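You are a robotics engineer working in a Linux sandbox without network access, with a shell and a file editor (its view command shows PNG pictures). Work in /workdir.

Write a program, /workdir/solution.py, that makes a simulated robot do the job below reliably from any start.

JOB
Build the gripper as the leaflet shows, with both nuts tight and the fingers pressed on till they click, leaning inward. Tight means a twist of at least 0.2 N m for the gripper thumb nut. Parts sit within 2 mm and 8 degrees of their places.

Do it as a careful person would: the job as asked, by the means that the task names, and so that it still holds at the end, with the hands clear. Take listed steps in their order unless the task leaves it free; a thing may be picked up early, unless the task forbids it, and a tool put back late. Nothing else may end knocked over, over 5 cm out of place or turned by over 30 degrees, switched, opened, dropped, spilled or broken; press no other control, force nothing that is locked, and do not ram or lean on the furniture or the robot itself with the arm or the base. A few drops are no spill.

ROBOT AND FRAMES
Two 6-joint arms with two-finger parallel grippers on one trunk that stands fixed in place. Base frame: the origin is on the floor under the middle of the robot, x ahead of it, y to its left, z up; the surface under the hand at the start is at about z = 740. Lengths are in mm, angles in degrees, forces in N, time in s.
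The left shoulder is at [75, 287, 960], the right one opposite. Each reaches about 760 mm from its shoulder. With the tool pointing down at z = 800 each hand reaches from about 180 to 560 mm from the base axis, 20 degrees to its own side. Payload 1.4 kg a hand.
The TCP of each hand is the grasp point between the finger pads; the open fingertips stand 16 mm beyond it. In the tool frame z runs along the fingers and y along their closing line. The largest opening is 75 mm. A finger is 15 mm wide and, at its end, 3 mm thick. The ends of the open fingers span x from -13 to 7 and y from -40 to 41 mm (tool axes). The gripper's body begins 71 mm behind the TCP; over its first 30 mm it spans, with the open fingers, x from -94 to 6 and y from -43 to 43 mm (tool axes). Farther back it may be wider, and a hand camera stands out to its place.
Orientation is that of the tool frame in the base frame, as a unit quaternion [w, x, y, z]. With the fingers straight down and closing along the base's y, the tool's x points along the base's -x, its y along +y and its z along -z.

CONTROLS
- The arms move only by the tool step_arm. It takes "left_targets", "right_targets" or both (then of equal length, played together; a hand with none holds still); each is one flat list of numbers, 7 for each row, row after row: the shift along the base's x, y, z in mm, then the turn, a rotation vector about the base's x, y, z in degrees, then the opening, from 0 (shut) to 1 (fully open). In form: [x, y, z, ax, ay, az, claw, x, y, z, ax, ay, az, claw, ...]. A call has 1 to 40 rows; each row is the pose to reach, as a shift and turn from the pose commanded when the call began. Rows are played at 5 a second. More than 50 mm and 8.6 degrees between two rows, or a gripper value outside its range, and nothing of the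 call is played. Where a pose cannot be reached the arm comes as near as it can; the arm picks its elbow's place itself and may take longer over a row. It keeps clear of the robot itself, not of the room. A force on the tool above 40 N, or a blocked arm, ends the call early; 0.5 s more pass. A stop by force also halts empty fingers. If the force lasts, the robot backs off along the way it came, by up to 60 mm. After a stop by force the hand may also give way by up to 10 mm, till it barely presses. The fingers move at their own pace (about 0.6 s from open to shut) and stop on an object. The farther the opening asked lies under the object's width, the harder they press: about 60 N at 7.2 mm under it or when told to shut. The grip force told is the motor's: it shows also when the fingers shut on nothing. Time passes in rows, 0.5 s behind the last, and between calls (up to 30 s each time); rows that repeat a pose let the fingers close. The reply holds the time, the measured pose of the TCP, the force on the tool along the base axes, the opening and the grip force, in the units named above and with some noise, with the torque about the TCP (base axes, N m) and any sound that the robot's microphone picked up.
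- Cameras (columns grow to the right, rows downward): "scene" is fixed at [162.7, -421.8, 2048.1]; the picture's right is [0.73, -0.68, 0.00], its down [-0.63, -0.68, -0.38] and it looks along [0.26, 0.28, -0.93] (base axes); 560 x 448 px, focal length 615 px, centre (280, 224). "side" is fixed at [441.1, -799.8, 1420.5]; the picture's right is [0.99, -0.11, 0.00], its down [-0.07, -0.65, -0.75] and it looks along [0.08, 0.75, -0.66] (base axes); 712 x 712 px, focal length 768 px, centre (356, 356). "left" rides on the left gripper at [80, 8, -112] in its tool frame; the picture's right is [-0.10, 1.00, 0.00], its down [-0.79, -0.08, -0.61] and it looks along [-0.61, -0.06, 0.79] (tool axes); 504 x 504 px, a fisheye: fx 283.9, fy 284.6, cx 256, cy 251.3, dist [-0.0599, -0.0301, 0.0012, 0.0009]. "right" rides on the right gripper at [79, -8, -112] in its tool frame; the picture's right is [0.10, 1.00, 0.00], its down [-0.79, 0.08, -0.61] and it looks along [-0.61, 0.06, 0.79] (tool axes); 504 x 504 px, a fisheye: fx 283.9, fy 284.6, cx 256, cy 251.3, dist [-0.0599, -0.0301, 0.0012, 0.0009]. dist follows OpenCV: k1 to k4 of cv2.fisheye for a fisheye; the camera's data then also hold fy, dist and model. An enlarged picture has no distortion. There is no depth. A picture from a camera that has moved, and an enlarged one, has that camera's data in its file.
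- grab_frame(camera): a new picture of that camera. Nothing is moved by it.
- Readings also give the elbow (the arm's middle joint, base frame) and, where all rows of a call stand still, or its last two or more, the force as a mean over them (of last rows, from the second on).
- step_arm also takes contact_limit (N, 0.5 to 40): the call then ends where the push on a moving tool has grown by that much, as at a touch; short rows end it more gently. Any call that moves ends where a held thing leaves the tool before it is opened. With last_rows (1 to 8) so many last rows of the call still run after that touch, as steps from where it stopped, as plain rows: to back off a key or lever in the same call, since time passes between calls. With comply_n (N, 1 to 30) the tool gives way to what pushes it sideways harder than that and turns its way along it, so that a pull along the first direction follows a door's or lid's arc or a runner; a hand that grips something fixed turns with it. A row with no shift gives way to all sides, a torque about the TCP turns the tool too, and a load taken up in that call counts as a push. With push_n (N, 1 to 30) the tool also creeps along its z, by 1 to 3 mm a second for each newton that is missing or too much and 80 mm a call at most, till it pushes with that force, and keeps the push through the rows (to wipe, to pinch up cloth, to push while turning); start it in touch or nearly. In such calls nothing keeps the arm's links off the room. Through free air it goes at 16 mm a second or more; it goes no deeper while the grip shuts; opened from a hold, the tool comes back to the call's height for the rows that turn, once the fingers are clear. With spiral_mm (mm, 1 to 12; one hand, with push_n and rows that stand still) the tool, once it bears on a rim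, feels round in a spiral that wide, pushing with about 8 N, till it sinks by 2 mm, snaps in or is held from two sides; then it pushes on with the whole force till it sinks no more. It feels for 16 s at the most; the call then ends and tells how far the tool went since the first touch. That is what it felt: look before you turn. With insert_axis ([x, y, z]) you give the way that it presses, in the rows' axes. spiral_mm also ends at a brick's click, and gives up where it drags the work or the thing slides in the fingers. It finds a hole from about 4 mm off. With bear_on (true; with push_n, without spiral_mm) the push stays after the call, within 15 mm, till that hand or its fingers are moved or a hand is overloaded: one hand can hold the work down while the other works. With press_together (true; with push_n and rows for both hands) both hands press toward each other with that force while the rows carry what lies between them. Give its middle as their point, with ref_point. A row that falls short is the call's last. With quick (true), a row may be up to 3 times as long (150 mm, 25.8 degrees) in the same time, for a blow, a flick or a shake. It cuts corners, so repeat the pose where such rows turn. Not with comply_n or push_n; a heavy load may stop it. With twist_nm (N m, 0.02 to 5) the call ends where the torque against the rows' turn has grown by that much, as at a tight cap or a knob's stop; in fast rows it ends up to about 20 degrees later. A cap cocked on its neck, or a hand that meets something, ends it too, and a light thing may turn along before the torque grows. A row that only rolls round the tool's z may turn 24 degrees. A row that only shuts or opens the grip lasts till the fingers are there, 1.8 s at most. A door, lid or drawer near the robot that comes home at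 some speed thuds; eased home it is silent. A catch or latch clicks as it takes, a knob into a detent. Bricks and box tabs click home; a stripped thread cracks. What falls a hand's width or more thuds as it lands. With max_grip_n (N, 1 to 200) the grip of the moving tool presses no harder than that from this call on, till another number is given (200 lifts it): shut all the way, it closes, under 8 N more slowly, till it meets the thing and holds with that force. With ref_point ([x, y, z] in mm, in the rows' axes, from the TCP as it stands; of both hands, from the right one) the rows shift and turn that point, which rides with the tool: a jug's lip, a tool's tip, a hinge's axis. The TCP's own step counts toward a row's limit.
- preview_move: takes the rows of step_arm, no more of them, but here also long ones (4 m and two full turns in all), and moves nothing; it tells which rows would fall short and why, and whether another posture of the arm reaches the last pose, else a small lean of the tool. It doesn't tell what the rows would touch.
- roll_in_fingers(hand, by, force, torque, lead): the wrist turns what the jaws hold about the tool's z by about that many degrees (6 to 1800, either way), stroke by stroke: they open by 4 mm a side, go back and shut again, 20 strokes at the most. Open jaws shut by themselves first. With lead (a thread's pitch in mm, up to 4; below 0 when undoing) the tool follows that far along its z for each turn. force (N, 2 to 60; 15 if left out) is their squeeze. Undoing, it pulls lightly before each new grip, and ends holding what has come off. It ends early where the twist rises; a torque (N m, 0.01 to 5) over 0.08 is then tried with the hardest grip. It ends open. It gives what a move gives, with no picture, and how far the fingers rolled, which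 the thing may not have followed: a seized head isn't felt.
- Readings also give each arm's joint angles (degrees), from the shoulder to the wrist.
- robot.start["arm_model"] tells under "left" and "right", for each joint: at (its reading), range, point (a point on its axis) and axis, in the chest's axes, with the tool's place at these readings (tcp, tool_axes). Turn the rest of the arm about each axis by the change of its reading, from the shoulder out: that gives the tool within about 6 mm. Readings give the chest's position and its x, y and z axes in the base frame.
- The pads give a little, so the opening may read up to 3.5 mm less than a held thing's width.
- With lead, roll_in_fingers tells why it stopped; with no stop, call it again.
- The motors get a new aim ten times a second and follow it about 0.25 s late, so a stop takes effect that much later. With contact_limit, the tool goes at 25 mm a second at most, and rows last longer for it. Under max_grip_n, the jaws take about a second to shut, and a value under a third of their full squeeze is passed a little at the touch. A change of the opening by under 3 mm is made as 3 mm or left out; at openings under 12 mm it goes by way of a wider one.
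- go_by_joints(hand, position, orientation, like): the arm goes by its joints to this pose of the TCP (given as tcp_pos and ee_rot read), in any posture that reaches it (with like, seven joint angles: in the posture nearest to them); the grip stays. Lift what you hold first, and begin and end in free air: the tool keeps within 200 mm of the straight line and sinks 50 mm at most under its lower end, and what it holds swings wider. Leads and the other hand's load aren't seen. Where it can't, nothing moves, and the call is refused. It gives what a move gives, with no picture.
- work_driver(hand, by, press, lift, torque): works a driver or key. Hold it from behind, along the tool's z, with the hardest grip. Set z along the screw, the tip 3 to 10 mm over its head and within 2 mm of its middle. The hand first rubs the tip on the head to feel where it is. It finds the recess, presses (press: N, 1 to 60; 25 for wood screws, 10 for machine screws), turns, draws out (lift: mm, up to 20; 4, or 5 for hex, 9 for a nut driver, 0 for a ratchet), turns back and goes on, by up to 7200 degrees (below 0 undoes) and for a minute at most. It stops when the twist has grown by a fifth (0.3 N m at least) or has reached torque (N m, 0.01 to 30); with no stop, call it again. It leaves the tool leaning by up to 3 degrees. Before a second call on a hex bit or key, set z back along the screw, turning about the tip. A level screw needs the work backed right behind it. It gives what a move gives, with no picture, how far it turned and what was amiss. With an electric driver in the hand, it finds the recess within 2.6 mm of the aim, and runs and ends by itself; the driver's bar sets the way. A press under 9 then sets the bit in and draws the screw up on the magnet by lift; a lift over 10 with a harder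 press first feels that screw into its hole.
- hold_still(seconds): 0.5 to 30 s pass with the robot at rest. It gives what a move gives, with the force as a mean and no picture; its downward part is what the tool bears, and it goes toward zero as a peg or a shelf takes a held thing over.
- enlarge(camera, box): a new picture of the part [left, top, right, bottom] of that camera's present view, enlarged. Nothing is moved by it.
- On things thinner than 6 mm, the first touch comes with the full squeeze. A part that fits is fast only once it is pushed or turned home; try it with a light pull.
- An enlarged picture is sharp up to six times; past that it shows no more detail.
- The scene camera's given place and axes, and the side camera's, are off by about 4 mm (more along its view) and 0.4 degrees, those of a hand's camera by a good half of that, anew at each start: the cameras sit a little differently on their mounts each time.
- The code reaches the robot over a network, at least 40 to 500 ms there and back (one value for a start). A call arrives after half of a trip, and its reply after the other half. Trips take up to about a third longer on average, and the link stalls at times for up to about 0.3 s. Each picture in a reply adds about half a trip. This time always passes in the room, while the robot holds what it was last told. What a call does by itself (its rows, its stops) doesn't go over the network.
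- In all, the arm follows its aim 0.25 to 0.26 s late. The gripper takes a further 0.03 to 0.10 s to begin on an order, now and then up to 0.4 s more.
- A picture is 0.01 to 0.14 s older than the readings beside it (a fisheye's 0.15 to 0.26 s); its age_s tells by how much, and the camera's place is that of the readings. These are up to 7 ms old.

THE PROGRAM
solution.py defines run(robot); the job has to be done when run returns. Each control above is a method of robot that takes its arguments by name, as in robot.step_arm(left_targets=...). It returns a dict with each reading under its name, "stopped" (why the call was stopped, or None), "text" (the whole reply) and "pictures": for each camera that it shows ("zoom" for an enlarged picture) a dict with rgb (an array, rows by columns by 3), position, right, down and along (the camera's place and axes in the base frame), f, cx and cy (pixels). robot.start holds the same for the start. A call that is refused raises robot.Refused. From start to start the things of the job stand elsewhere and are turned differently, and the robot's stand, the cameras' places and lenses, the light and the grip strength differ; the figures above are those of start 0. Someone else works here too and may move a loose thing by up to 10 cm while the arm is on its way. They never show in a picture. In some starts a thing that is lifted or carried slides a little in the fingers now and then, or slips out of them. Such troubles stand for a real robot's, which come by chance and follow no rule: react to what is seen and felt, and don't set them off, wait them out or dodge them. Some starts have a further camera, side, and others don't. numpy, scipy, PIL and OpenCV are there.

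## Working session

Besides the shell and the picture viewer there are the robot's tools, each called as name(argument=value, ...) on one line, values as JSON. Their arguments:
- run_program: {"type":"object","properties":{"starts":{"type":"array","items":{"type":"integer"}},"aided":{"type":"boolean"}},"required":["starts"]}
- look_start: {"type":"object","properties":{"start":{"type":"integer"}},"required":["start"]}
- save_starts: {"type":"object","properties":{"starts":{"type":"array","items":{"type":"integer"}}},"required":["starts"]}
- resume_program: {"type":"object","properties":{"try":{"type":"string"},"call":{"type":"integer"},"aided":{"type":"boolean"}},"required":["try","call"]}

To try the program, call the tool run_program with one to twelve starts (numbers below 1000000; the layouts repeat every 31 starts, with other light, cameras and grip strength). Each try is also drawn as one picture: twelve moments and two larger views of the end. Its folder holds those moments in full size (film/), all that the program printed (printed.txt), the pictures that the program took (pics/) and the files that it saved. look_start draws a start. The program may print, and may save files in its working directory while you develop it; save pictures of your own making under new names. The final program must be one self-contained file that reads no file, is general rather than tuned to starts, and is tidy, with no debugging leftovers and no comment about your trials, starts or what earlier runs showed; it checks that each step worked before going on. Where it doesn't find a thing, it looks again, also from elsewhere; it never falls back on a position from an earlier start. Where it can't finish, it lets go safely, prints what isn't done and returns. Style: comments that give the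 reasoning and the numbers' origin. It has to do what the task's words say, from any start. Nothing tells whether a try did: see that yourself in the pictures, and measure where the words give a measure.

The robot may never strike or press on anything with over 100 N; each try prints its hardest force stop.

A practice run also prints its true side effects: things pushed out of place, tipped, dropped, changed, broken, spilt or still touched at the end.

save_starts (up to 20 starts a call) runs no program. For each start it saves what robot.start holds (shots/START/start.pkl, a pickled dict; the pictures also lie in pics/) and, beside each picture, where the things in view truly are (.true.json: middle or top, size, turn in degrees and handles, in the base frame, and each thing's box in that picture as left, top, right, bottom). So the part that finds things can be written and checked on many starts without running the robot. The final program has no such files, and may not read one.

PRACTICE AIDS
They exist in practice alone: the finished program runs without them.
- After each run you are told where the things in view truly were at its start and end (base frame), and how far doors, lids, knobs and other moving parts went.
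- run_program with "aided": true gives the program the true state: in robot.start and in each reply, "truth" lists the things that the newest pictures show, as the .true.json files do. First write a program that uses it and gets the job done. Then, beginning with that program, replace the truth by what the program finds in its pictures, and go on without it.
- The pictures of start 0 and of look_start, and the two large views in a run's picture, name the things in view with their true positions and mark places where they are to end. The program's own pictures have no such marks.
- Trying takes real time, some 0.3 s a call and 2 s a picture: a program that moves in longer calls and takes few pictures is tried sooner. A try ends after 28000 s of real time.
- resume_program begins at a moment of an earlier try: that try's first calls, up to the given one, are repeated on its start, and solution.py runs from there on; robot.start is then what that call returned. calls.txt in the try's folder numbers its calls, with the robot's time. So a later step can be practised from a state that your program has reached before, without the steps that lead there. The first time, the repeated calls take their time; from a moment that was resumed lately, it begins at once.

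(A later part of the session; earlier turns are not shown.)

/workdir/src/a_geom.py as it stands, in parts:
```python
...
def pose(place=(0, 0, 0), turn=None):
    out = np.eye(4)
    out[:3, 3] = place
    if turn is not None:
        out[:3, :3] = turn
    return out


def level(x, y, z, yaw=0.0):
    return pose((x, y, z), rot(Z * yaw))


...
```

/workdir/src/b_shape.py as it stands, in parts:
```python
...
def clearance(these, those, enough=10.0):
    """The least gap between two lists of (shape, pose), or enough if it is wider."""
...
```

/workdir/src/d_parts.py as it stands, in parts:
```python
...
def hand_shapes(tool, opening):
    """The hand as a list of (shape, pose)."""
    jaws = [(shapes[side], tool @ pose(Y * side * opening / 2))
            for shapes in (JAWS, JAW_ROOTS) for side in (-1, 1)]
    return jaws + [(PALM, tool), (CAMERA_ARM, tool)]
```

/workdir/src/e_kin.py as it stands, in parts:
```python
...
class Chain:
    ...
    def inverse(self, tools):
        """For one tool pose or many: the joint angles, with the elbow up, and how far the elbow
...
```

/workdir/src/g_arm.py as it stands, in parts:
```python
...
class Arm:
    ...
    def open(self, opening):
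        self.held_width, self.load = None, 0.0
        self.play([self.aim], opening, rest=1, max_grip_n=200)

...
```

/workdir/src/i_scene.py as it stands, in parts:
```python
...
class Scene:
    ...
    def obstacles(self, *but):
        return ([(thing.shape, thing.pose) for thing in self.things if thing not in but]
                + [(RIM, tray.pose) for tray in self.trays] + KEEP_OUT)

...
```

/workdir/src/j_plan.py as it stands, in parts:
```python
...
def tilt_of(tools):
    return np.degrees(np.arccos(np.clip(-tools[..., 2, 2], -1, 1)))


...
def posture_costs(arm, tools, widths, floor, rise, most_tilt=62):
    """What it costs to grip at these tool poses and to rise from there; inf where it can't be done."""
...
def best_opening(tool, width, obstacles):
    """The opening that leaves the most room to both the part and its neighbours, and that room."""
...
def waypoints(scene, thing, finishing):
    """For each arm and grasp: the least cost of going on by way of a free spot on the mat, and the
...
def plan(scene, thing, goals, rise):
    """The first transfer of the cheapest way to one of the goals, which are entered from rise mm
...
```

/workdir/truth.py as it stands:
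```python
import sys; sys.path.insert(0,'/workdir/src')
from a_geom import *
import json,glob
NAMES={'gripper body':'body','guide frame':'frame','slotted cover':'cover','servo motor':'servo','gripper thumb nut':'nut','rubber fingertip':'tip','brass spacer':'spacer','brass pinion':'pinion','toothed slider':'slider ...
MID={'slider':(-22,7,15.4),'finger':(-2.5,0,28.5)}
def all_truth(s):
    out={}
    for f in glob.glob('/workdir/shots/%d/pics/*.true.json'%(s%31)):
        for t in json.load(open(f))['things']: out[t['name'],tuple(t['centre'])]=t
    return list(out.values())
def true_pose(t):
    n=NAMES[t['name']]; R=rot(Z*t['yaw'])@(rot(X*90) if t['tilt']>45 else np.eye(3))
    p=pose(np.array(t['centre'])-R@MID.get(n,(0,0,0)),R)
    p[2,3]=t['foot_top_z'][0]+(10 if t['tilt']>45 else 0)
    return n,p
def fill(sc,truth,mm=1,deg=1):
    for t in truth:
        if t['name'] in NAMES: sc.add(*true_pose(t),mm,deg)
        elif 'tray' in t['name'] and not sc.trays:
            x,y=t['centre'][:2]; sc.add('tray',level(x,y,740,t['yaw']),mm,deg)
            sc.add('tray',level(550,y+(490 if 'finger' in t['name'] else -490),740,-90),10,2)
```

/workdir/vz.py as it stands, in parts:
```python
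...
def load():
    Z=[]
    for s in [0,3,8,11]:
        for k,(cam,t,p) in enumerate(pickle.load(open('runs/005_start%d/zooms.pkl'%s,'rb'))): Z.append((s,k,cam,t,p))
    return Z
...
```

```bash
cd /workdir && cat > t5.py <<'E'
import sys; sys.path.insert(0,'src')
from j_plan import *
import pickle
from truth import *
np.set_printoptions(precision=1,suppress=True,linewidth=170)
class R: pass
r=R(); r.start=pickle.load(open('shots/1/start.pkl','rb')); sc=Scene(r); fill(sc,all_truth(1))
for name,a in(('cover',1),('servo',0),('frame',0)):
    th=[t for t in sc.things if t.name==name][0]; arm=sc.arms[a]
    G,W,C,P,_=th.kind.grasps; T=(th.pose@th.kind.alike)[:,None]@G
    c=posture_costs(arm,T,W,744,25); q,b=arm.chain.inverse(T)
    print(name,th.pose[:3,3])
    for k in np.argsort((c+C).ravel())[:8]:
        i,j=np.unravel_index(k,c.shape); print(c[i,j].round(1),C[j],W[j],P[j],'tilt',tilt_of(T[i,j]).round(),'bend',b[i,j].round(),q[i,j],best_opening(T[i,j],W[j],sc.obstacles(th)))
E
python t5.py
```

```text
cover [ 622. -345.  752.]
1.8 5.5 21.5 [26.8 18.2  2.9] tilt 7.0 bend 32.0 [  2.7  69.   46.2  57.7  90.3 -87.3] (np.float64(37.5), 6)
1.8 5.5 21.5 [-26.8 -18.2   2.9] tilt 7.0 bend 32.0 [  2.7  69.   46.2  57.7  90.3 -87.3] (np.float64(37.5), 6)
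1.8 5.5 21.5 [ 26.8 -18.2   2.9] tilt 7.0 bend 32.0 [ -3.2  69.1  46.1  57.8  89.6 -93.1] (np.float64(37.5), 6)
1.8 5.5 21.5 [-26.8  18.2   2.9] tilt 7.0 bend 32.0 [ -3.2  69.1  46.1  57.8  89.6 -93.1] (np.float64(37.5), 6)
2.1 5.5 21.5 [26.8 18.2  2.9] tilt 12.0 bend 33.0 [-3.3 68.5 46.3 57.6 99.5 85.5] (np.float64(37.5), 6)
2.1 5.5 21.5 [-26.8 -18.2   2.9] tilt 12.0 bend 33.0 [-3.3 68.5 46.3 57.6 99.5 85.5] (np.float64(37.5), 6)
2.2 5.5 21.5 [26.8 18.2  2.9] tilt 12.0 bend 33.0 [ -0.7  68.5  46.3  58.3  80.  -89.5] (np.float64(37.5), 6)
2.2 5.5 21.5 [-26.8 -18.2   2.9] tilt 12.0 bend 33.0 [ -0.7  68.5  46.3  58.3  80.  -89.5] (np.float64(37.5), 6)
servo [545.  80. 744.]
1.5 0.0 20.0 [ 0.  0. 31.] tilt 20.0 bend 46.0 [ 13.7  62.4  60.   52.7  70.6 104.6] (np.float64(36.0), 6)
1.7 0.0 20.0 [ 0.  0. 31.] tilt 10.0 bend 39.0 [ 16.8  64.1  52.9  60.1  80.4 107.1] (np.float64(36.0), 6)
2.0 0.0 20.0 [ 0.  0. 31.] tilt 30.0 bend 41.0 [ 19.1  62.4  54.6  52.2  61.8 -68.2] (np.float64(36.0), 6)
2.0 0.0 20.0 [ 0.  0. 31.] tilt 30.0 bend 51.0 [ 10.9  62.6  64.5  46.7  60.6 102.5] (np.float64(36.0), 6)
2.7 0.0 20.0 [ 0.  0. 31.] tilt 40.0 bend 53.0 [  8.5  64.3  67.1  41.6  50.5 101. ] (np.float64(36.0), 6)
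2.7 0.0 20.0 [ 0.  0. 31.] tilt 40.0 bend 49.0 [ 15.9  60.   62.4  44.7  51.8 -69.6] (np.float64(36.0), 6)
3.3 0.0 20.0 [ 0.  0. 31.] tilt 50.0 bend 54.0 [ 12.8  59.3  67.9  38.   41.7 -70.5] (np.float64(36.0), 6)
1.5 2.0 20.0 [ 0.  0. 19.] tilt 20.0 bend 47.0 [ 13.8  63.7  60.5  50.8  70.6 104.6] (np.float64(36.0), 6)
frame [618. 145. 744.]
2.0 4.0 6.6 [ 0.  25.7 13. ] tilt 30.0 bend 35.0 [ 3.2 72.7 48.7 52.2 60.4 96. ] (np.float64(22.6), 6)
2.0 4.0 6.6 [  0.  -25.7  13. ] tilt 30.0 bend 35.0 [ 3.2 72.7 48.7 52.2 60.4 96. ] (np.float64(22.6), 6)
2.2 4.0 6.6 [  0.  -25.7  13. ] tilt 20.0 bend 33.0 [ 5.9 71.3 46.7 55.6 70.6 97.7] (np.float64(22.6), 6)
2.2 4.0 6.6 [ 0.  25.7 13. ] tilt 20.0 bend 33.0 [ 5.9 71.3 46.7 55.6 70.6 97.7] (np.float64(22.6), 6)
0.8 5.5 6.6 [ 0.  25.7 13. ] tilt 12.0 bend 38.0 [  9.1  67.   52.1  52.3  81.3 100.4] (np.float64(22.6), 6)
0.8 5.5 6.6 [  0.  -25.7  13. ] tilt 12.0 bend 38.0 [  9.1  67.   52.1  52.3  81.3 100.4] (np.float64(22.6), 6)
2.7 4.0 6.6 [ 0.  25.7 13. ] tilt 40.0 bend 36.0 [  8.1  68.7  49.6  49.9  51.3 -76.3] (np.float64(22.6), 6)
2.7 4.0 6.6 [  0.  -25.7  13. ] tilt 40.0 bend 36.0 [  8.1  68.7  49.6  49.9  51.3 -76.3] (np.float64(22.6), 6)
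```

```bash
cd /workdir && cat >> t5.py <<'E'
th=[t for t in sc.things if t.name=='cover'][0]; G,W,C,P,_=th.kind.grasps; print(np.unique(W,return_counts=True))
k=th.kind; point,axis,width=np.array([0,0,2.9]),Y,58
turn=np.c_[np.cross(axis,-Z),axis,-Z]; straight=pose(point - turn @ [PAD_X, 0, JAW_END - 1.6], turn)
for sh in hand_shapes(straight,65): print(clearance([sh],[(k.shape,np.eye(4))],10))
E
python t5.py | tail -7
```

```text
(array([21.5, 58. ]), array([1232,  420]))
3.5
3.5
10
10
10
10
```

```bash
cd /workdir && cat >> t5.py <<'E'
body=[t for t in sc.things if t.name=='body'][0]; body.lay(level(345,0,740),1,1)
goals=[body.pose@level(0,0,68.6)]; puts=np.array(goals)[:,None]@G
putting=np.array([posture_costs(arm, puts, W, MAT_Z, 35, 10) for arm in sc.arms]); print(putting.min(), np.isfinite(putting).sum())
on,pl=waypoints(sc,th,np.where(W>50,putting.min(1),np.inf)); print(on[:,W<50].min(1),on[:,W>50].min(1))
m=plan(sc,th,goals,20); print(m and vars(m))
E
python t5.py | tail -12
```

```text
0.0 148
[13.8 13.8] [13.8 13.8]
{'arm': <g_arm.Arm object at 0x7fc6385f2990>, 'alike': array([[-1., -0.,  0.,  0.],
       [ 0., -1.,  0.,  0.],
       [ 0.,  0.,  1.,  0.],
       [ 0.,  0.,  0.,  1.]]), 'grasp': array([[ -1. ,   0. ,   0. , -27.8],
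       [  0. ,   1. ,  -0.1,  19.6],
       [  0. ,  -0.1,  -1. ,  13.5],
       [  0. ,   0. ,   0. ,   1. ]]), 'width': np.float64(21.5), 'pinch': array([-26.8,  18.2,   2.9]), 'goal': np.int64(0), 'place': array([[  1. ,   0. ,   0. , 345. ],
       [  0. ,   1. ,   0. ,   0. ],
       [  0. ,   0. ,   1. , 808.6],
       [  0. ,   0. ,   0. ,   1. ]]), 'cost': np.float64(8.663741212469034)}
```

```bash
cd /workdir && cat >> t5.py <<'E'
for name,g in (('frame',level(0,0,52)),('pinion',level(0,0,58)),('slider',level(26,0,58))):
    t=[t for t in sc.things if t.name==name][0]; t.put(body,g,np.eye(6))
    k=np.where(W>50,putting.min((0,1)),np.inf).argmin(); print(name,best_opening(puts[0,k],58,sc.obstacles(th)))
    m=plan(sc,th,goals,20); print(m and (m.cost,m.width,m.goal))
E
python t5.py | tail -6
```

```text
frame (74, 6)
(np.float64(8.663741212469034), np.float64(21.5), np.int64(0))
pinion (74, 6)
(np.float64(8.663741212469034), np.float64(21.5), np.int64(0))
slider (74, 6)
(np.float64(8.663741212469034), np.float64(21.5), np.int64(0))
```

```bash
cd /workdir; ls; wc -l src/*.py; cat src/a_geom.py src/b_shape.py
```

```text
__pycache__
an1.py
an2.py
an3.py
an4.py
an5.py
an6.py
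an7.py
an8.py
an9.py
cal11.pkl
cal38.pkl
devarm.py
dimfit.py
dims1.py
dims2.py
dims3.py
kin0.py
mont.py
pics
rect_leaf.py
runs
shots
solution.py
src
start0
t1.py
t2.py
t3.py
t4.py
t5.py
truth.py
vz.py
vz2.py
  102 src/a_geom.py
  188 src/b_shape.py
  231 src/c_view.py
   86 src/d_parts.py
   79 src/e_kin.py
   66 src/f_belief.py
  214 src/g_arm.py
   98 src/h_grasp.py
  122 src/i_scene.py
  184 src/j_plan.py
 1370 total
from itertools import product

import cv2
import numpy as np
from scipy.linalg import block_diag
from scipy.spatial import ConvexHull
from scipy.spatial.transform import Rotation

# ---------------------------------------------------------------------------------------------
# Rigid poses: 4 x 4 matrices in mm. Angles are in degrees wherever they are written down.
# ---------------------------------------------------------------------------------------------
X, Y, Z = np.eye(3)


def rot(vector):
    """The turn about a vector by its length in degrees."""
    return cv2.Rodrigues(np.radians(np.asarray(vector, float)))[0]


def rotvec(matrix):
    return np.degrees(Rotation.from_matrix(matrix[:3, :3]).as_rotvec())


def pose(place=(0, 0, 0), turn=None):
    out = np.eye(4)
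    out[:3, 3] = place
    if turn is not None:
        out[:3, :3] = turn
    return out


def level(x, y, z, yaw=0.0):
    return pose((x, y, z), rot(Z * yaw))


def inv(p):
    return pose(-p[:3, :3].T @ p[:3, 3], p[:3, :3].T)


def apply(p, points):
    return np.asarray(points, float) @ p[:3, :3].T + p[:3, 3]


def shifted(p, by):
    return pose(p[:3, 3] + by, p[:3, :3])


def turned(p, vector, about):
    """The pose after a turn about a point."""
    turn = rot(vector)
    return pose(about + turn @ (p[:3, 3] - about), turn @ p[:3, :3])


def norm(v):
    return float(np.linalg.norm(v))


def unit(v):
    return v / np.maximum(np.linalg.norm(v, axis=-1, keepdims=True), 1e-12)


def wrap(angle, period=360.0):
    return (angle + period / 2) % period - period / 2


def yaw_of(p):
    return float(np.degrees(np.arctan2(p[1, 0], p[0, 0])))


def angle_between(a, b):
    return float(np.degrees(np.arccos(np.clip(unit(a) @ unit(b), -1, 1))))


def gap(a, b):
    """From pose a to pose b: the shift (mm) and the turn (degrees), in the outer frame's axes."""
    return np.r_[b[:3, 3] - a[:3, 3], rotvec(b[:3, :3] @ a[:3, :3].T)]


def moved(p, by):
    """The reverse of gap."""
    return pose(p[:3, 3] + by[:3], rot(by[3:]) @ p[:3, :3])


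def displaced(by, about=np.zeros(3)):
    """The motion that turns by by[3:] about a point and then shifts by by[:3]."""
    turn = rot(by[3:])
    return pose(by[:3] + about - turn @ about, turn)


def carried(p):
    """Maps a small displacement of the frame p, in its own axes, to the outer frame's."""
    out = np.zeros((6, 6))
    out[:3, :3] = out[3:, 3:] = p[:3, :3]
    out[:3, 3:] = np.radians(np.cross(p[:3, 3], p[:3, :3].T)).T
    return out


def doubts(*sigmas):
    """The covariance of independent errors."""
    return np.diag(np.square(np.array(sigmas, float)))


from a_geom import *
# ---------------------------------------------------------------------------------------------
# Shapes: convex prisms, less convex holes. A shape knows its edges, to be fitted to pictures,
# and its volume, to tell what it hides and what it would touch.
# ---------------------------------------------------------------------------------------------
class Solid:
    """The convex hull of some corners."""

    def __init__(self, corners):
        self.corners = np.array(corners, float)
        planes = np.unique(np.round(ConvexHull(self.corners).equations, 5), axis=0)
        self.normals, self.offsets = planes[:, :3], -planes[:, 3]

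    def depth(self, points):
        """How far points lie inside; negative outside."""
        return np.min(self.offsets - points @ self.normals.T, -1)

    def crossing(self, start, ways, grow):
        """Where the rays start + t * ways enter and leave the solid, grown by so many mm."""
        rate = ways @ self.normals.T
        rate = np.where(np.abs(rate) < 1e-9, 1e-9, rate)
        t = (self.offsets + grow - self.normals @ start) / rate
        return np.where(rate < 0, t, -np.inf).max(1), np.where(rate > 0, t, np.inf).min(1)

    def edges(self, pitch):
        """Rows of [point, tangent, normal, other normal, radius, side]. side is +-1 for the two
        outlines of a cylinder, whose point lies on the axis, and 0 for a true edge."""
        on_face = np.abs(self.corners @ self.normals.T - self.offsets) < 0.01
        rows = []
        for i, j in zip(*np.triu_indices(len(self.corners), 1)):
            faces = self.normals[on_face[i] & on_face[j]]
            if len(faces) == 2:
                rows += edge_rows(self.corners[i], self.corners[j], *faces, pitch)
        return np.array(rows)


def edge_rows(a, b, n1, n2, pitch, radius=0.0, side=0):
    count = max(1, int(round(norm(b - a) / pitch + 0.01)))
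    return [np.r_[a + s * (b - a), unit(b - a), n1, n2, radius, side]
            for s in (np.arange(count) + 0.5) / count]


class Prism(Solid):
    """A convex outline (counter-clockwise) drawn out from z0 to z1.

    corner and fillet are the radii of its upright and of its level edges; frame places it."""

    def __init__(self, outline, z0, z1, corner=0.0, fillet=0.0, frame=np.eye(4), is_round=False):
        super().__init__(apply(frame, [[*p, z] for z in (z0, z1) for p in outline]))
        self.outline, self.z0, self.z1 = np.array(outline, float), z0, z1
        self.corner, self.fillet, self.frame, self.is_round = corner, fillet, frame, is_round

    def edges(self, pitch):
        ring = np.c_[self.outline, np.zeros(len(self.outline))]
        sides = np.cross(unit(np.roll(ring, -1, 0) - ring), Z)
        low, high = Z * (self.z0 + self.fillet), Z * (self.z1 - self.fillet)
        rows = []
        for i, (a, b, n) in enumerate(zip(ring, np.roll(ring, -1, 0), sides)):
            trim = unit(b - a) * self.corner
            for z, up in ((self.z0, -Z), (self.z1, Z)):
                rows += edge_rows(a + trim + Z * z, b - trim + Z * z, n, up, pitch, self.fillet)
            if not self.is_round:
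                rows += edge_rows(a + low, a + high, sides[i - 1], n, pitch, self.corner)
        if self.is_round:
            middle = ring.mean(0)
            radius = sides[0] @ (ring[0] - middle)
            for side in (-1, 1):
                rows += edge_rows(middle + low, middle + high, X, X, pitch, radius, side)
        rows = np.array(rows)
        rows[:, :3] = apply(self.frame, rows[:, :3])
        rows[:, 3:12] = (rows[:, 3:12].reshape(-1, 3) @ self.frame[:3, :3].T).reshape(-1, 9)
        return rows


def box(x0, x1, y0, y1, z0, z1, corner=0.0, fillet=0.0, frame=np.eye(4)):
    return Prism([[x0, y0], [x1, y0], [x1, y1], [x0, y1]], z0, z1, corner, fillet, frame)


def cylinder(x, y, diameter, z0, z1, fillet=0.0):
    count = int(np.clip(2 * diameter, 16, 40))
    angles = np.arange(count) * 2 * np.pi / count
    radius = diameter / 2 / np.cos(np.pi / count)
    outline = np.c_[x + radius * np.cos(angles), y + radius * np.sin(angles)]
    return Prism(outline, z0, z1, 0.0, fillet, is_round=True)


class Shape:
    """seams are prisms whose level edges show as lines on a flat face."""

    def __init__(self, solids, holes=(), seams=(), pitch=2.0):
        self.solids, self.holes = list(solids), list(holes)
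        self.corners = np.vstack([s.corners for s in self.solids])
        self.middle = (self.corners.min(0) + self.corners.max(0)) / 2
        self.half = np.ptp(self.corners, axis=0) / 2
        self.radius = np.linalg.norm(self.corners - self.middle, axis=1).max()
        rows = np.vstack([p.edges(pitch) for p in self.solids + self.holes])
        of_hole = np.arange(len(rows)) >= sum(len(p.edges(pitch)) for p in self.solids)
        # Round a true edge, matter fills clearly more or clearly less than half of a small circle.
        angles = np.radians(np.arange(2.5, 360, 5))
        across = np.cross(rows[:, 3:6], rows[:, 6:9])
        probes = rows[:, None, :3] + 0.2 * (np.cos(angles)[:, None] * rows[:, None, 6:9]
                                            + np.sin(angles)[:, None] * across[:, None])
        filled = self.contains(probes).mean(1)
        is_outline = rows[:, 13] != 0
        keep = np.where(is_outline, ~of_hole, (np.abs(filled - 0.5) > 0.04) & (filled % 1 > 0))
        sharp = ~is_outline & (of_hole | (filled > 0.5))
        rows[sharp, 12] = 0
        rows = np.c_[rows, sharp][keep]
        for seam in seams:
            lines = seam.edges(pitch)
            lines = lines[np.abs(lines[:, 9:12] @ seam.frame[:3, 2]) > 0.9]
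            rows = np.vstack([rows, np.c_[lines, np.ones(len(lines))]])
        self.points, self.tangents, self.n1, self.n2 = np.split(rows[:, :12], 4, 1)
        self.radii, self.side, self.sharp = rows[:, 12], rows[:, 13], rows[:, 14] > 0
        self.skin = self.points[self.side == 0]
        # A hole's walls are those of its faces that have matter behind them.
        self.walls = []
        for hole in self.holes:
            middle = hole.corners.mean(0)
            behind = middle + hole.normals * (hole.offsets - hole.normals @ middle + 0.2)[:, None]
            is_wall = self.contains(behind)
            self.walls.append((hole.normals[is_wall], hole.offsets[is_wall]))

    def contains(self, points):
        inside = np.any([s.depth(points) > 0 for s in self.solids], 0)
        for hole in self.holes:
            inside &= hole.depth(points) < 0
        return inside

    def distance(self, points):
        """How far points lie outside, at least; negative inside."""
        outside = np.min([-s.depth(points) for s in self.solids], 0)
        for normals, offsets in self.walls:
            outside = np.maximum(outside, np.min(offsets - points @ normals.T, -1))
        return outside

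    def hides(self, eye, points, grow=-0.3):
        """Which of the points can't be seen from the eye; both are in the shape's frame."""
        ways = points - eye
        hidden = np.zeros(len(points), bool)
        to_middle = self.middle - eye
        near = np.linalg.norm(np.cross(unit(ways), to_middle), axis=1) < self.radius + grow + 1
        if not near.any():
            return hidden
        ways = ways[near]
        voids = [hole.crossing(eye, ways, 0.3) for hole in self.holes]
        for solid in self.solids:
            enter, leave = solid.crossing(eye, ways, grow)
            enter, leave = np.maximum(enter, 0), np.minimum(leave, 1)
            blocked = enter < leave
            for void_enter, void_leave in voids:
                blocked &= (enter < void_enter) | (leave > void_leave)
            hidden[near] |= blocked
        return hidden

    def edge_points(self, eye):
        """Where each edge shows to an eye, where it would if not rounded, and if it faces the eye."""
        view = unit(eye - self.points)
        facing1, facing2 = np.sum(view * self.n1, 1), np.sum(view * self.n2, 1)
        grazing = unit(np.cross(self.tangents, view))
        outward = unit(self.n1 + self.n2)
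        is_round = self.side != 0
        sign = np.where(is_round, self.side, np.sign(np.sum(grazing * outward, 1)))
        is_outline = is_round | ((facing1 > 0) != (facing2 > 0))
        # A rounded edge is a cylinder: its outline lies where the view grazes it.
        to_axis = outward / np.sum(outward * self.n1, 1, keepdims=True) * ~is_round[:, None]
        way = np.where(is_outline[:, None], grazing * sign[:, None], outward)
        points = self.points + self.radii[:, None] * (way - to_axis)
        faces = is_round | self.sharp | (np.maximum(facing1, facing2) > 0.02)
        return points, np.where(is_round[:, None], points, self.points), faces


def clearance(these, those, enough=10.0):
    """The least gap between two lists of (shape, pose), or enough if it is wider."""
    least = enough
    for a, at_a in these:
        for b, at_b in those:
            b_in_a = inv(at_a) @ at_b
            if norm(apply(b_in_a, b.middle) - a.middle) > a.radius + b.radius + least:
                continue
            for one, other, place in ((a, b, b_in_a), (b, a, inv(b_in_a))):
                points = apply(place, other.skin)
                points = points[np.all(np.abs(points - one.middle) < one.half + least, 1)]
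                if len(points):
                    least = min(least, one.distance(points).min())
    return least
```

```bash
cd /workdir; cat src/c_view.py src/d_parts.py
```

```text
from b_shape import *
# ---------------------------------------------------------------------------------------------
# Pictures, and the fit of shapes to the edges in them
# ---------------------------------------------------------------------------------------------
class Picture:
    """A picture with its lens. Points are given to it in the camera's frame (right, down, along)."""

    def __init__(self, data):
        self.rgb = np.asarray(data["rgb"])
        self.size = np.array(self.rgb.shape[1::-1])
        axes = np.c_[data["right"], data["down"], data["along"]]
        self.told = pose(data["position"], Rotation.from_matrix(axes).as_matrix())
        self.focal = np.array([data["f"], data.get("fy", data["f"])], float)
        # The given centre counts from the picture's corner, pixel numbers from a pixel's middle.
        self.centre = np.array([data["cx"], data["cy"]], float) - 0.5
        self.dist = data.get("dist")
        self.is_fisheye = data.get("model") == "fisheye"
        self._tones, self._maps = None, {}

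    def project(self, points):
        flat = points[..., :2] / np.maximum(points[..., 2:], 1e-3)
        if self.is_fisheye:
            radius = np.maximum(np.linalg.norm(flat, axis=-1, keepdims=True), 1e-9)
            angle = np.arctan(radius)
            flat = flat / radius * angle * np.polyval([*self.dist[::-1], 1], angle ** 2)
        return flat * self.focal + self.centre

    def shows(self, pixels, margin=3):
        inside = np.all((pixels >= margin) & (pixels <= self.size - 1 - margin), -1)
        if self.is_fisheye:      # its picture is round
            inside &= np.linalg.norm((pixels - self.centre) / self.focal, axis=-1) < 0.9
        return inside

    def rays(self, pixels):
        """For a picture without distortion."""
        flat = (np.asarray(pixels, float) - self.centre) / self.focal
        return np.concatenate([flat, np.ones_like(flat[..., :1])], -1)

    @property
    def tones(self):
        """Brightness and two colour differences. The offset of 25 keeps the grain of dark parts
        down where a slope is taken as a share of the brightness."""
        if self._tones is None:
            r, g, b = cv2.split(self.rgb.astype(np.float32))
            tones = cv2.merge([(r + g + b) / 3 + 25, 0.8 * (r - g), 0.8 * (b - g)])
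            self._tones = cv2.GaussianBlur(tones, (0, 0), 0.7)
        return self._tones

    def edge_maps(self, shrink):
        """For eight directions, how sure an edge across it is (0 to 1), in the shrunk picture."""
        if shrink not in self._maps:
            small = cv2.resize(self.tones, None, fx=1 / shrink, fy=1 / shrink,
                               interpolation=cv2.INTER_AREA)
            gx, gy = (cv2.Sobel(small, cv2.CV_32F, *d, scale=1 / 8) for d in ((1, 0), (0, 1)))
            xx, xy, yy = ((a * b).sum(2) / small[..., 0] ** 2
                          for a, b in ((gx, gx), (gx, gy), (gy, gy)))
            maps = []
            for angle in np.arange(8) * np.pi / 8:
                c, s = np.float32(np.cos(angle)), np.float32(np.sin(angle))
                across = np.sqrt(np.maximum(c * c * xx + 2 * c * s * xy + s * s * yy, 0))
                along = np.sqrt(np.maximum(s * s * xx - 2 * c * s * xy + c * c * yy, 0))
                step = np.maximum(across - 1.5 * along, 0)
                sure = step ** 2 / (step ** 2 + 0.02 ** 2)
                # Less what is usual round there: a patch full of edges matches nothing in special.
                maps.append(cv2.GaussianBlur(sure, (0, 0), 0.7) - 0.7 * cv2.blur(sure, (11, 11)))
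            self._maps[shrink] = np.array(maps)
        return self._maps[shrink]

    def find_edges(self, pixels, normals, reach):
        """The peaks of the colour's slope along each normal, within reach pixels:
        their offsets and strengths (0 to 1), both of shape (points, candidates)."""
        steps = np.arange(-reach - 2, reach + 3, dtype=np.float32)
        tangents = normals[:, ::-1] * [1, -1]
        profile = 0
        for aside in (-1.5, 0, 1.5):
            at = (pixels + aside * tangents)[:, None] + steps[:, None] * normals[:, None]
            profile = profile + cv2.remap(self.tones, at.astype(np.float32), None, cv2.INTER_LINEAR,
                                          borderMode=cv2.BORDER_REPLICATE) / 3
        slope = np.linalg.norm(profile[:, 2:] - profile[:, :-2], axis=2) / 2
        before, here, after = slope[:, :-2], slope[:, 1:-1], slope[:, 2:]
        is_peak = (here > before) & (here >= after)
        offsets = steps[2:-2] + 0.5 * (before - after) / np.minimum(before - 2 * here + after, -1e-6)
        here = here / profile[:, 2:-2, 0]
        strengths = here ** 2 / (here ** 2 + 0.015 ** 2) * (0.6 + 0.4 * here / (here + 0.08))
        return np.where(is_peak, offsets, 0), strengths * is_peak


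class Edges:
    """The edges of some shapes that a picture should show.

    parts is a list of (shape, pose) in one frame, which lies at where in the camera's frame.
    screens, in the camera's frame, only hide; they are grown by margin, being less sure."""

    def __init__(self, picture, where, parts, screens=(), margin=1.0, most=500):
        eye = inv(where)[:3, 3]
        found = []
        for number, (shape, place) in enumerate(parts):
            points, keen, faces = shape.edge_points(apply(inv(place), eye))
            found.append(np.c_[apply(place, points), shape.tangents @ place[:3, :3].T,
                               apply(place, keen), np.full(len(points), number),
                               np.arange(len(points))][faces])
        found = np.vstack(found)
        ahead = apply(where, found[:, :3])
        found = found[picture.shows(picture.project(ahead)) & (ahead[:, 2] > 20)
                      & (unit(ahead)[:, 2] > 0.35)]
        found = found[np.linspace(0, len(found) - 1, min(len(found), 2 * most)).astype(int)]
        self.in_frame = len(found)
        for group, frame, grow in ((parts, np.eye(4), -0.3), (screens, where, margin)):
            for shape, place in group:
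                back = inv(place) @ frame
                found = found[~shape.hides(apply(back, eye), apply(back, found[:, 6:9]), grow)]
        # An edge seen nearly end on gives no direction.
        found = found[np.abs(np.sum(unit(found[:, :3] - eye) * found[:, 3:6], 1)) < 0.97]
        self.picture, self.points, self.tangents = picture, found[:, :3], found[:, 3:6]
        self.part, self.index = found[:, 9], found[:, 10]

    def __len__(self):
        return len(self.points)

    def project(self, where):
        """Their pixels and their normals in the picture."""
        pixels = self.picture.project(apply(where, self.points))
        along = self.picture.project(apply(where, self.points + 0.1 * self.tangents)) - pixels
        return pixels, unit(along[:, ::-1] * [1, -1])

    def rates(self, where, normals, about):
        """Pixels along the normals for each mm and degree that the shapes move in their frame."""
        pixels = self.picture.project(apply(where, self.points))
        per_mm = np.stack([np.sum((self.picture.project(apply(where, self.points + 0.01 * axis))
                                   - pixels) * normals, 1) / 0.01 for axis in (X, Y, Z)], 1)
        return np.c_[per_mm, np.radians(np.cross(self.points - about, per_mm))]

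    def match(self, where, spread):
        """For each edge, the offset in pixels to the picture's edge that is likely the same,
        when they are some spread pixels apart, and how much to trust it (0 to 1)."""
        pixels, normals = self.project(where)
        offsets, strengths = self.picture.find_edges(pixels, normals, int(np.ceil(2.5 * spread)))
        odds = strengths * np.exp(-0.5 * (offsets / spread) ** 2)
        total = odds.sum(1)
        offset = (odds * offsets).sum(1) / np.maximum(total, 1e-9)
        return offset, total / (total + 0.15), odds.max(1), normals

    def shift_scores(self, where, shrink, reach):
        """How well the edges match at each shift of up to reach pixels of the shrunk picture."""
        pixels, normals = self.project(where)
        maps = np.pad(self.picture.edge_maps(shrink), ((0, 0), (reach, reach), (reach, reach)))
        cells = np.round((pixels + 0.5) / shrink - 0.5).astype(int)
        cells = np.clip(cells, 0, np.array(maps.shape[:0:-1]) - 2 * reach - 1)
        channels = np.round(np.arctan2(normals[:, 1], normals[:, 0]) / (np.pi / 8)).astype(int) % 8
        windows = np.lib.stride_tricks.sliding_window_view(maps, (2 * reach + 1,) * 2, (1, 2))
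        return windows[channels, cells[:, 1], cells[:, 0]].mean(0)


class Fit:
    """A pose found in pictures. quality (0 to 1) is the share of its edges that were found."""

    def __init__(self, where, offset, information, quality, count):
        self.where, self.offset, self.information = where, offset, information
        self.quality, self.count = quality, count


def refine(pictures, where, parts, screens, doubt, about, offset=np.zeros(6), spreads=(4, 3, 2, 1.3)):
    """Pulls the parts onto the pictures' edges. The pictures are of one camera at one place.

    doubt is the 6 x 6 covariance of the parts' displacement from where, about that point."""
    prior = np.linalg.inv(doubt)
    information, quality = np.zeros((6, 6)), np.zeros(1)
    for number, spread in enumerate(spreads):
        if number in (0, len(spreads) - 1):
            now = where @ displaced(offset, about)
            seen = [e for e in (Edges(p, now, parts, screens) for p in pictures) if len(e) >= 6]
        for _ in range(2 if seen else 0):
            now = where @ displaced(offset, about)
            information, pull, quality = np.zeros((6, 6)), np.zeros(6), []
            for edges in seen:
                miss, trust, sure, normals = edges.match(now, spread)
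                rates = edges.rates(now, normals, about)
                # Neighbours on an edge share their errors, so many points count as some 60.
                trust = trust * min(1.0, 60 / len(edges)) / (0.4 * spread) ** 2
                information += rates.T @ (rates * trust[:, None])
                pull += rates.T @ (miss * trust)
                quality.append(sure)
            offset = offset + 1.2 * np.linalg.solve(information + prior, pull - prior @ offset)
            quality = np.concatenate(quality)
    return Fit(where @ displaced(offset, about), offset, information, float(quality.mean()),
               len(quality))


def locate(pictures, where, parts, screens, doubt, about, tries=3):
    """Like refine, but first searches all that the doubt allows, in the first picture."""
    picture = pictures[0]
    edges = Edges(picture, where, parts, screens, most=150)
    if len(edges) < 6:
        return Fit(where, np.zeros(6), np.zeros((6, 6)), 0.0, 0)
    # What each of six independent one-sigma displacements does in the picture: a shift of the
    # whole, which is searched at once, and a rest, whose largest two ways are tried step by step.
    root = np.linalg.cholesky(doubt)
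    flow = np.stack([edges.rates(where, np.tile(axis, (len(edges), 1)), about) @ root
                     for axis in np.eye(2)], 1)
    shift = flow.mean(0)
    unshift = shift.T @ np.linalg.inv(shift @ shift.T + 0.25 * np.eye(2))
    rest = (flow @ (np.eye(6) - unshift @ shift)).reshape(-1, 6) / np.sqrt(len(edges))
    _, sizes, ways = np.linalg.svd(rest, full_matrices=False)
    pixels, _ = edges.project(where)
    span = 3 * np.linalg.norm(shift, axis=1).max()
    shrink = int(np.clip(round(max(span / 30, np.ptp(pixels, axis=0).max() / 110)), 1, 5))
    reach = int(np.clip(span / shrink + 2, 3, 45))
    cells = np.stack(np.meshgrid(*[np.arange(-reach, reach + 1)] * 2), -1) * shrink
    counts = [int(min(limit, 2.6 * size / (1.3 * shrink))) for size, limit in zip(sizes, (6, 2))]
    peaks = []
    for a in np.arange(-counts[0], counts[0] + 1) * 2.6 / (counts[0] + 0.5):
        for b in np.arange(-counts[1], counts[1] + 1) * 2.6 / (counts[1] + 0.5):
            base = (np.eye(6) - unshift @ shift) @ (a * ways[0] + b * ways[1])
            sigmas = base + cells @ unshift.T
            scores = edges.shift_scores(where @ displaced(root @ base, about), shrink, reach)
            scores = (scores - 0.004 * np.sum(sigmas ** 2, -1)).astype(np.float32)
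            is_peak = scores >= cv2.dilate(scores, np.ones((5, 5)))
            for k in np.argsort(-scores[is_peak])[:2]:
                peaks.append((scores[is_peak][k], sigmas[is_peak][k]))
    peaks.sort(key=lambda peak: -peak[0])
    starts = []
    for score, sigmas in peaks:
        apart = [np.sqrt(np.mean((flow @ (sigmas - other)) ** 2)) for other in starts]
        if len(starts) < tries and score > 0.7 * peaks[0][0] and min(apart, default=99) > 2.5 * shrink:
            starts.append(sigmas)
    spreads = (2 * shrink + 2, 1.5 * shrink + 1.5, shrink + 1, 2, 1.3)
    fits = [refine(pictures, where, parts, screens, doubt, about, root @ sigmas, spreads)
            for sigmas in starts or [np.zeros(6)]]
    return max(fits, key=lambda fit: fit.quality - 0.003 * fit.offset @ np.linalg.solve(doubt, fit.offset))


from c_view import *
# ---------------------------------------------------------------------------------------------
# The kit. Sizes in mm, measured by fitting these shapes to enlarged pictures of the parts.
# Each frame has z up as the part is built in, with its origin in the part's underside.
# ---------------------------------------------------------------------------------------------
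STUD_X = 66.0
TOOTH_PITCH = np.pi * 1.5      # module 1.5: the pinion has 16 teeth and is 27 mm across


def plate(height, holes):
    """The guide frame and the cover share the body's outline and its two stud holes."""
    for_studs = [cylinder(x, 0, 8.8, 0, height) for x in (-STUD_X, STUD_X)]
    return Shape([box(-76, 76, -29, 29, 0, height, 4, 0.3)], holes + for_studs, pitch=3)


def slider():
    """Its origin lies under the post; the rack runs toward -x."""
    teeth = [Prism([[x - 1.7, 13.87], [x - 0.5, 10.5], [x + 0.5, 10.5], [x + 1.7, 13.87]], 0, 10)
             for x in -9.55 - TOOTH_PITCH * np.arange(9)]
    return Shape([box(-7, 7, -8, 13.87, 0, 10), box(-51, 7, 13.87, 22, 0, 10),
                  box(-6.6, 6.6, -7, 7, 10, 17.8, 0.8, 0.8),
                  box(-5.4, 5.4, -6, 6, 17.8, 30.8, 1, 1)] + teeth, pitch=1.5)


def pinion():
    tooth = [[9.6, -1.55], [13.4, -0.52], [13.4, 0.52], [9.6, 1.55]]
    teeth = [Prism(tooth, 0, 10, frame=level(0, 0, 0, 22.5 * k)) for k in range(16)]
    return Shape([cylinder(0, 0, 20.25, 0, 10)] + teeth, [cylinder(0, 0, 6.3, 0, 10)], pitch=2.5)


def finger():
    """Its origin lies under the socket; it leans toward -x."""
    on_edge = pose(turn=np.c_[X, Z, -Y])
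    bend = [[-9, 20], [9, 20], [-2, 36], [-14, 36], [-14, 30]]
    return Shape([box(-9, 9, -10, 10, 0, 20, 0.4, 0.3), Prism(bend, -10, 10, 0, 0.3, on_edge),
                  box(-11, -5, -7, 7, 36, 57, 1, 1)],
                 seams=[box(-9, 9, -10, 10, 14.1, 14.11)], pitch=1.5)


SHAPES = {
    "body": Shape([box(-76, 76, -29, 29, 8, 40, 4, 0.3), cylinder(0, 0, 83.8, 0.3, 7.3, 0.8)]
                  + [cylinder(x, 0, 7.85, 40, 88.3, 1.6) for x in (-STUD_X, STUD_X)],
                  [box(-30.4, 10.4, -10.4, 10.4, 16, 40)], pitch=3),
    "servo": Shape([box(-20, 20, -10, 10, 0, 35.7, 1, 1), cylinder(10, 0, 5.8, 35.7, 52, 1.5)],
                   seams=[box(-20.1, 20.1, -10.1, 10.1, 12.3, 24.2, 1)]),
    "spacer": Shape([cylinder(0, 0, 16, 0, 12, 0.5)], [cylinder(0, 0, 8.8, 0, 12)]),
    "frame": plate(16.5, [box(-41, 41, -22.4, 22.4, 6, 16.5), cylinder(0, 0, 9, 0, 6)]),
    "pinion": pinion(),
    "slider": slider(),
    "cover": plate(5.8, [box(x, x + 29.6, -7.5, 7.5, 0, 5.8) for x in (-41.6, 12)]),
    "nut": Shape([cylinder(0, 0, 25.3, 4, 14), cylinder(0, 0, 14, 0, 4)],
                 [cylinder(0, 0, 9.6, 9, 14)]),
    "finger": finger(),
    "tip": Shape([box(-6.5, 6.5, -10.4, 10.4, 0, 26.2, 1.5, 1.2)], pitch=1.5),
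    "tray": Shape([box(-120, 120, -125, 125, 0, 12, 10, 1)],
                  [box(-117, 117, -122, 122, 4, 12, 8)], pitch=6),
}

# The robot's hand in its tool frame, measured the same way.
MOST_OPENING = 75.0
JAW_END = 16.0       # the jaws end this far beyond the TCP
PAD_X = -1.0         # the middle of their ends


def jaw(side, sections, pitch):
    """Sections are (z, back x, front x, thickness); the pad lies in y = 0."""
    rings = [[[x, side * y, z] for x in (back, front) for y in (0, thick)]
             for z, back, front, thick in sections]
    return Shape([Solid(a + b) for a, b in zip(rings, rings[1:])], pitch=pitch)


JAW_SECTIONS = [(JAW_END, -5.8, 5.4, 2.65), (-10.6, -26.3, 6.3, 7.4), (-50, -51.7, 6.3, 23.6)]
JAWS = {side: jaw(side, JAW_SECTIONS, 2) for side in (-1, 1)}
JAW_ROOTS = {side: jaw(side, [(-44, -48, 7, 21), (-58, -94, 7, 25), (-71, -94, 7, 25)], 12)
             for side in (-1, 1)}
PALM = Shape([box(-94, 8, -50, 50, -105, -62), box(-94, -10, -34, 34, -200, -105)], pitch=12)
CAMERA_ARM = Shape([box(70, 104, -24, 24, -137, -102), box(-10, 70, -12, 12, -138, -112)], pitch=12)


def hand_shapes(tool, opening):
    """The hand as a list of (shape, pose)."""
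    jaws = [(shapes[side], tool @ pose(Y * side * opening / 2))
            for shapes in (JAWS, JAW_ROOTS) for side in (-1, 1)]
    return jaws + [(PALM, tool), (CAMERA_ARM, tool)]
```

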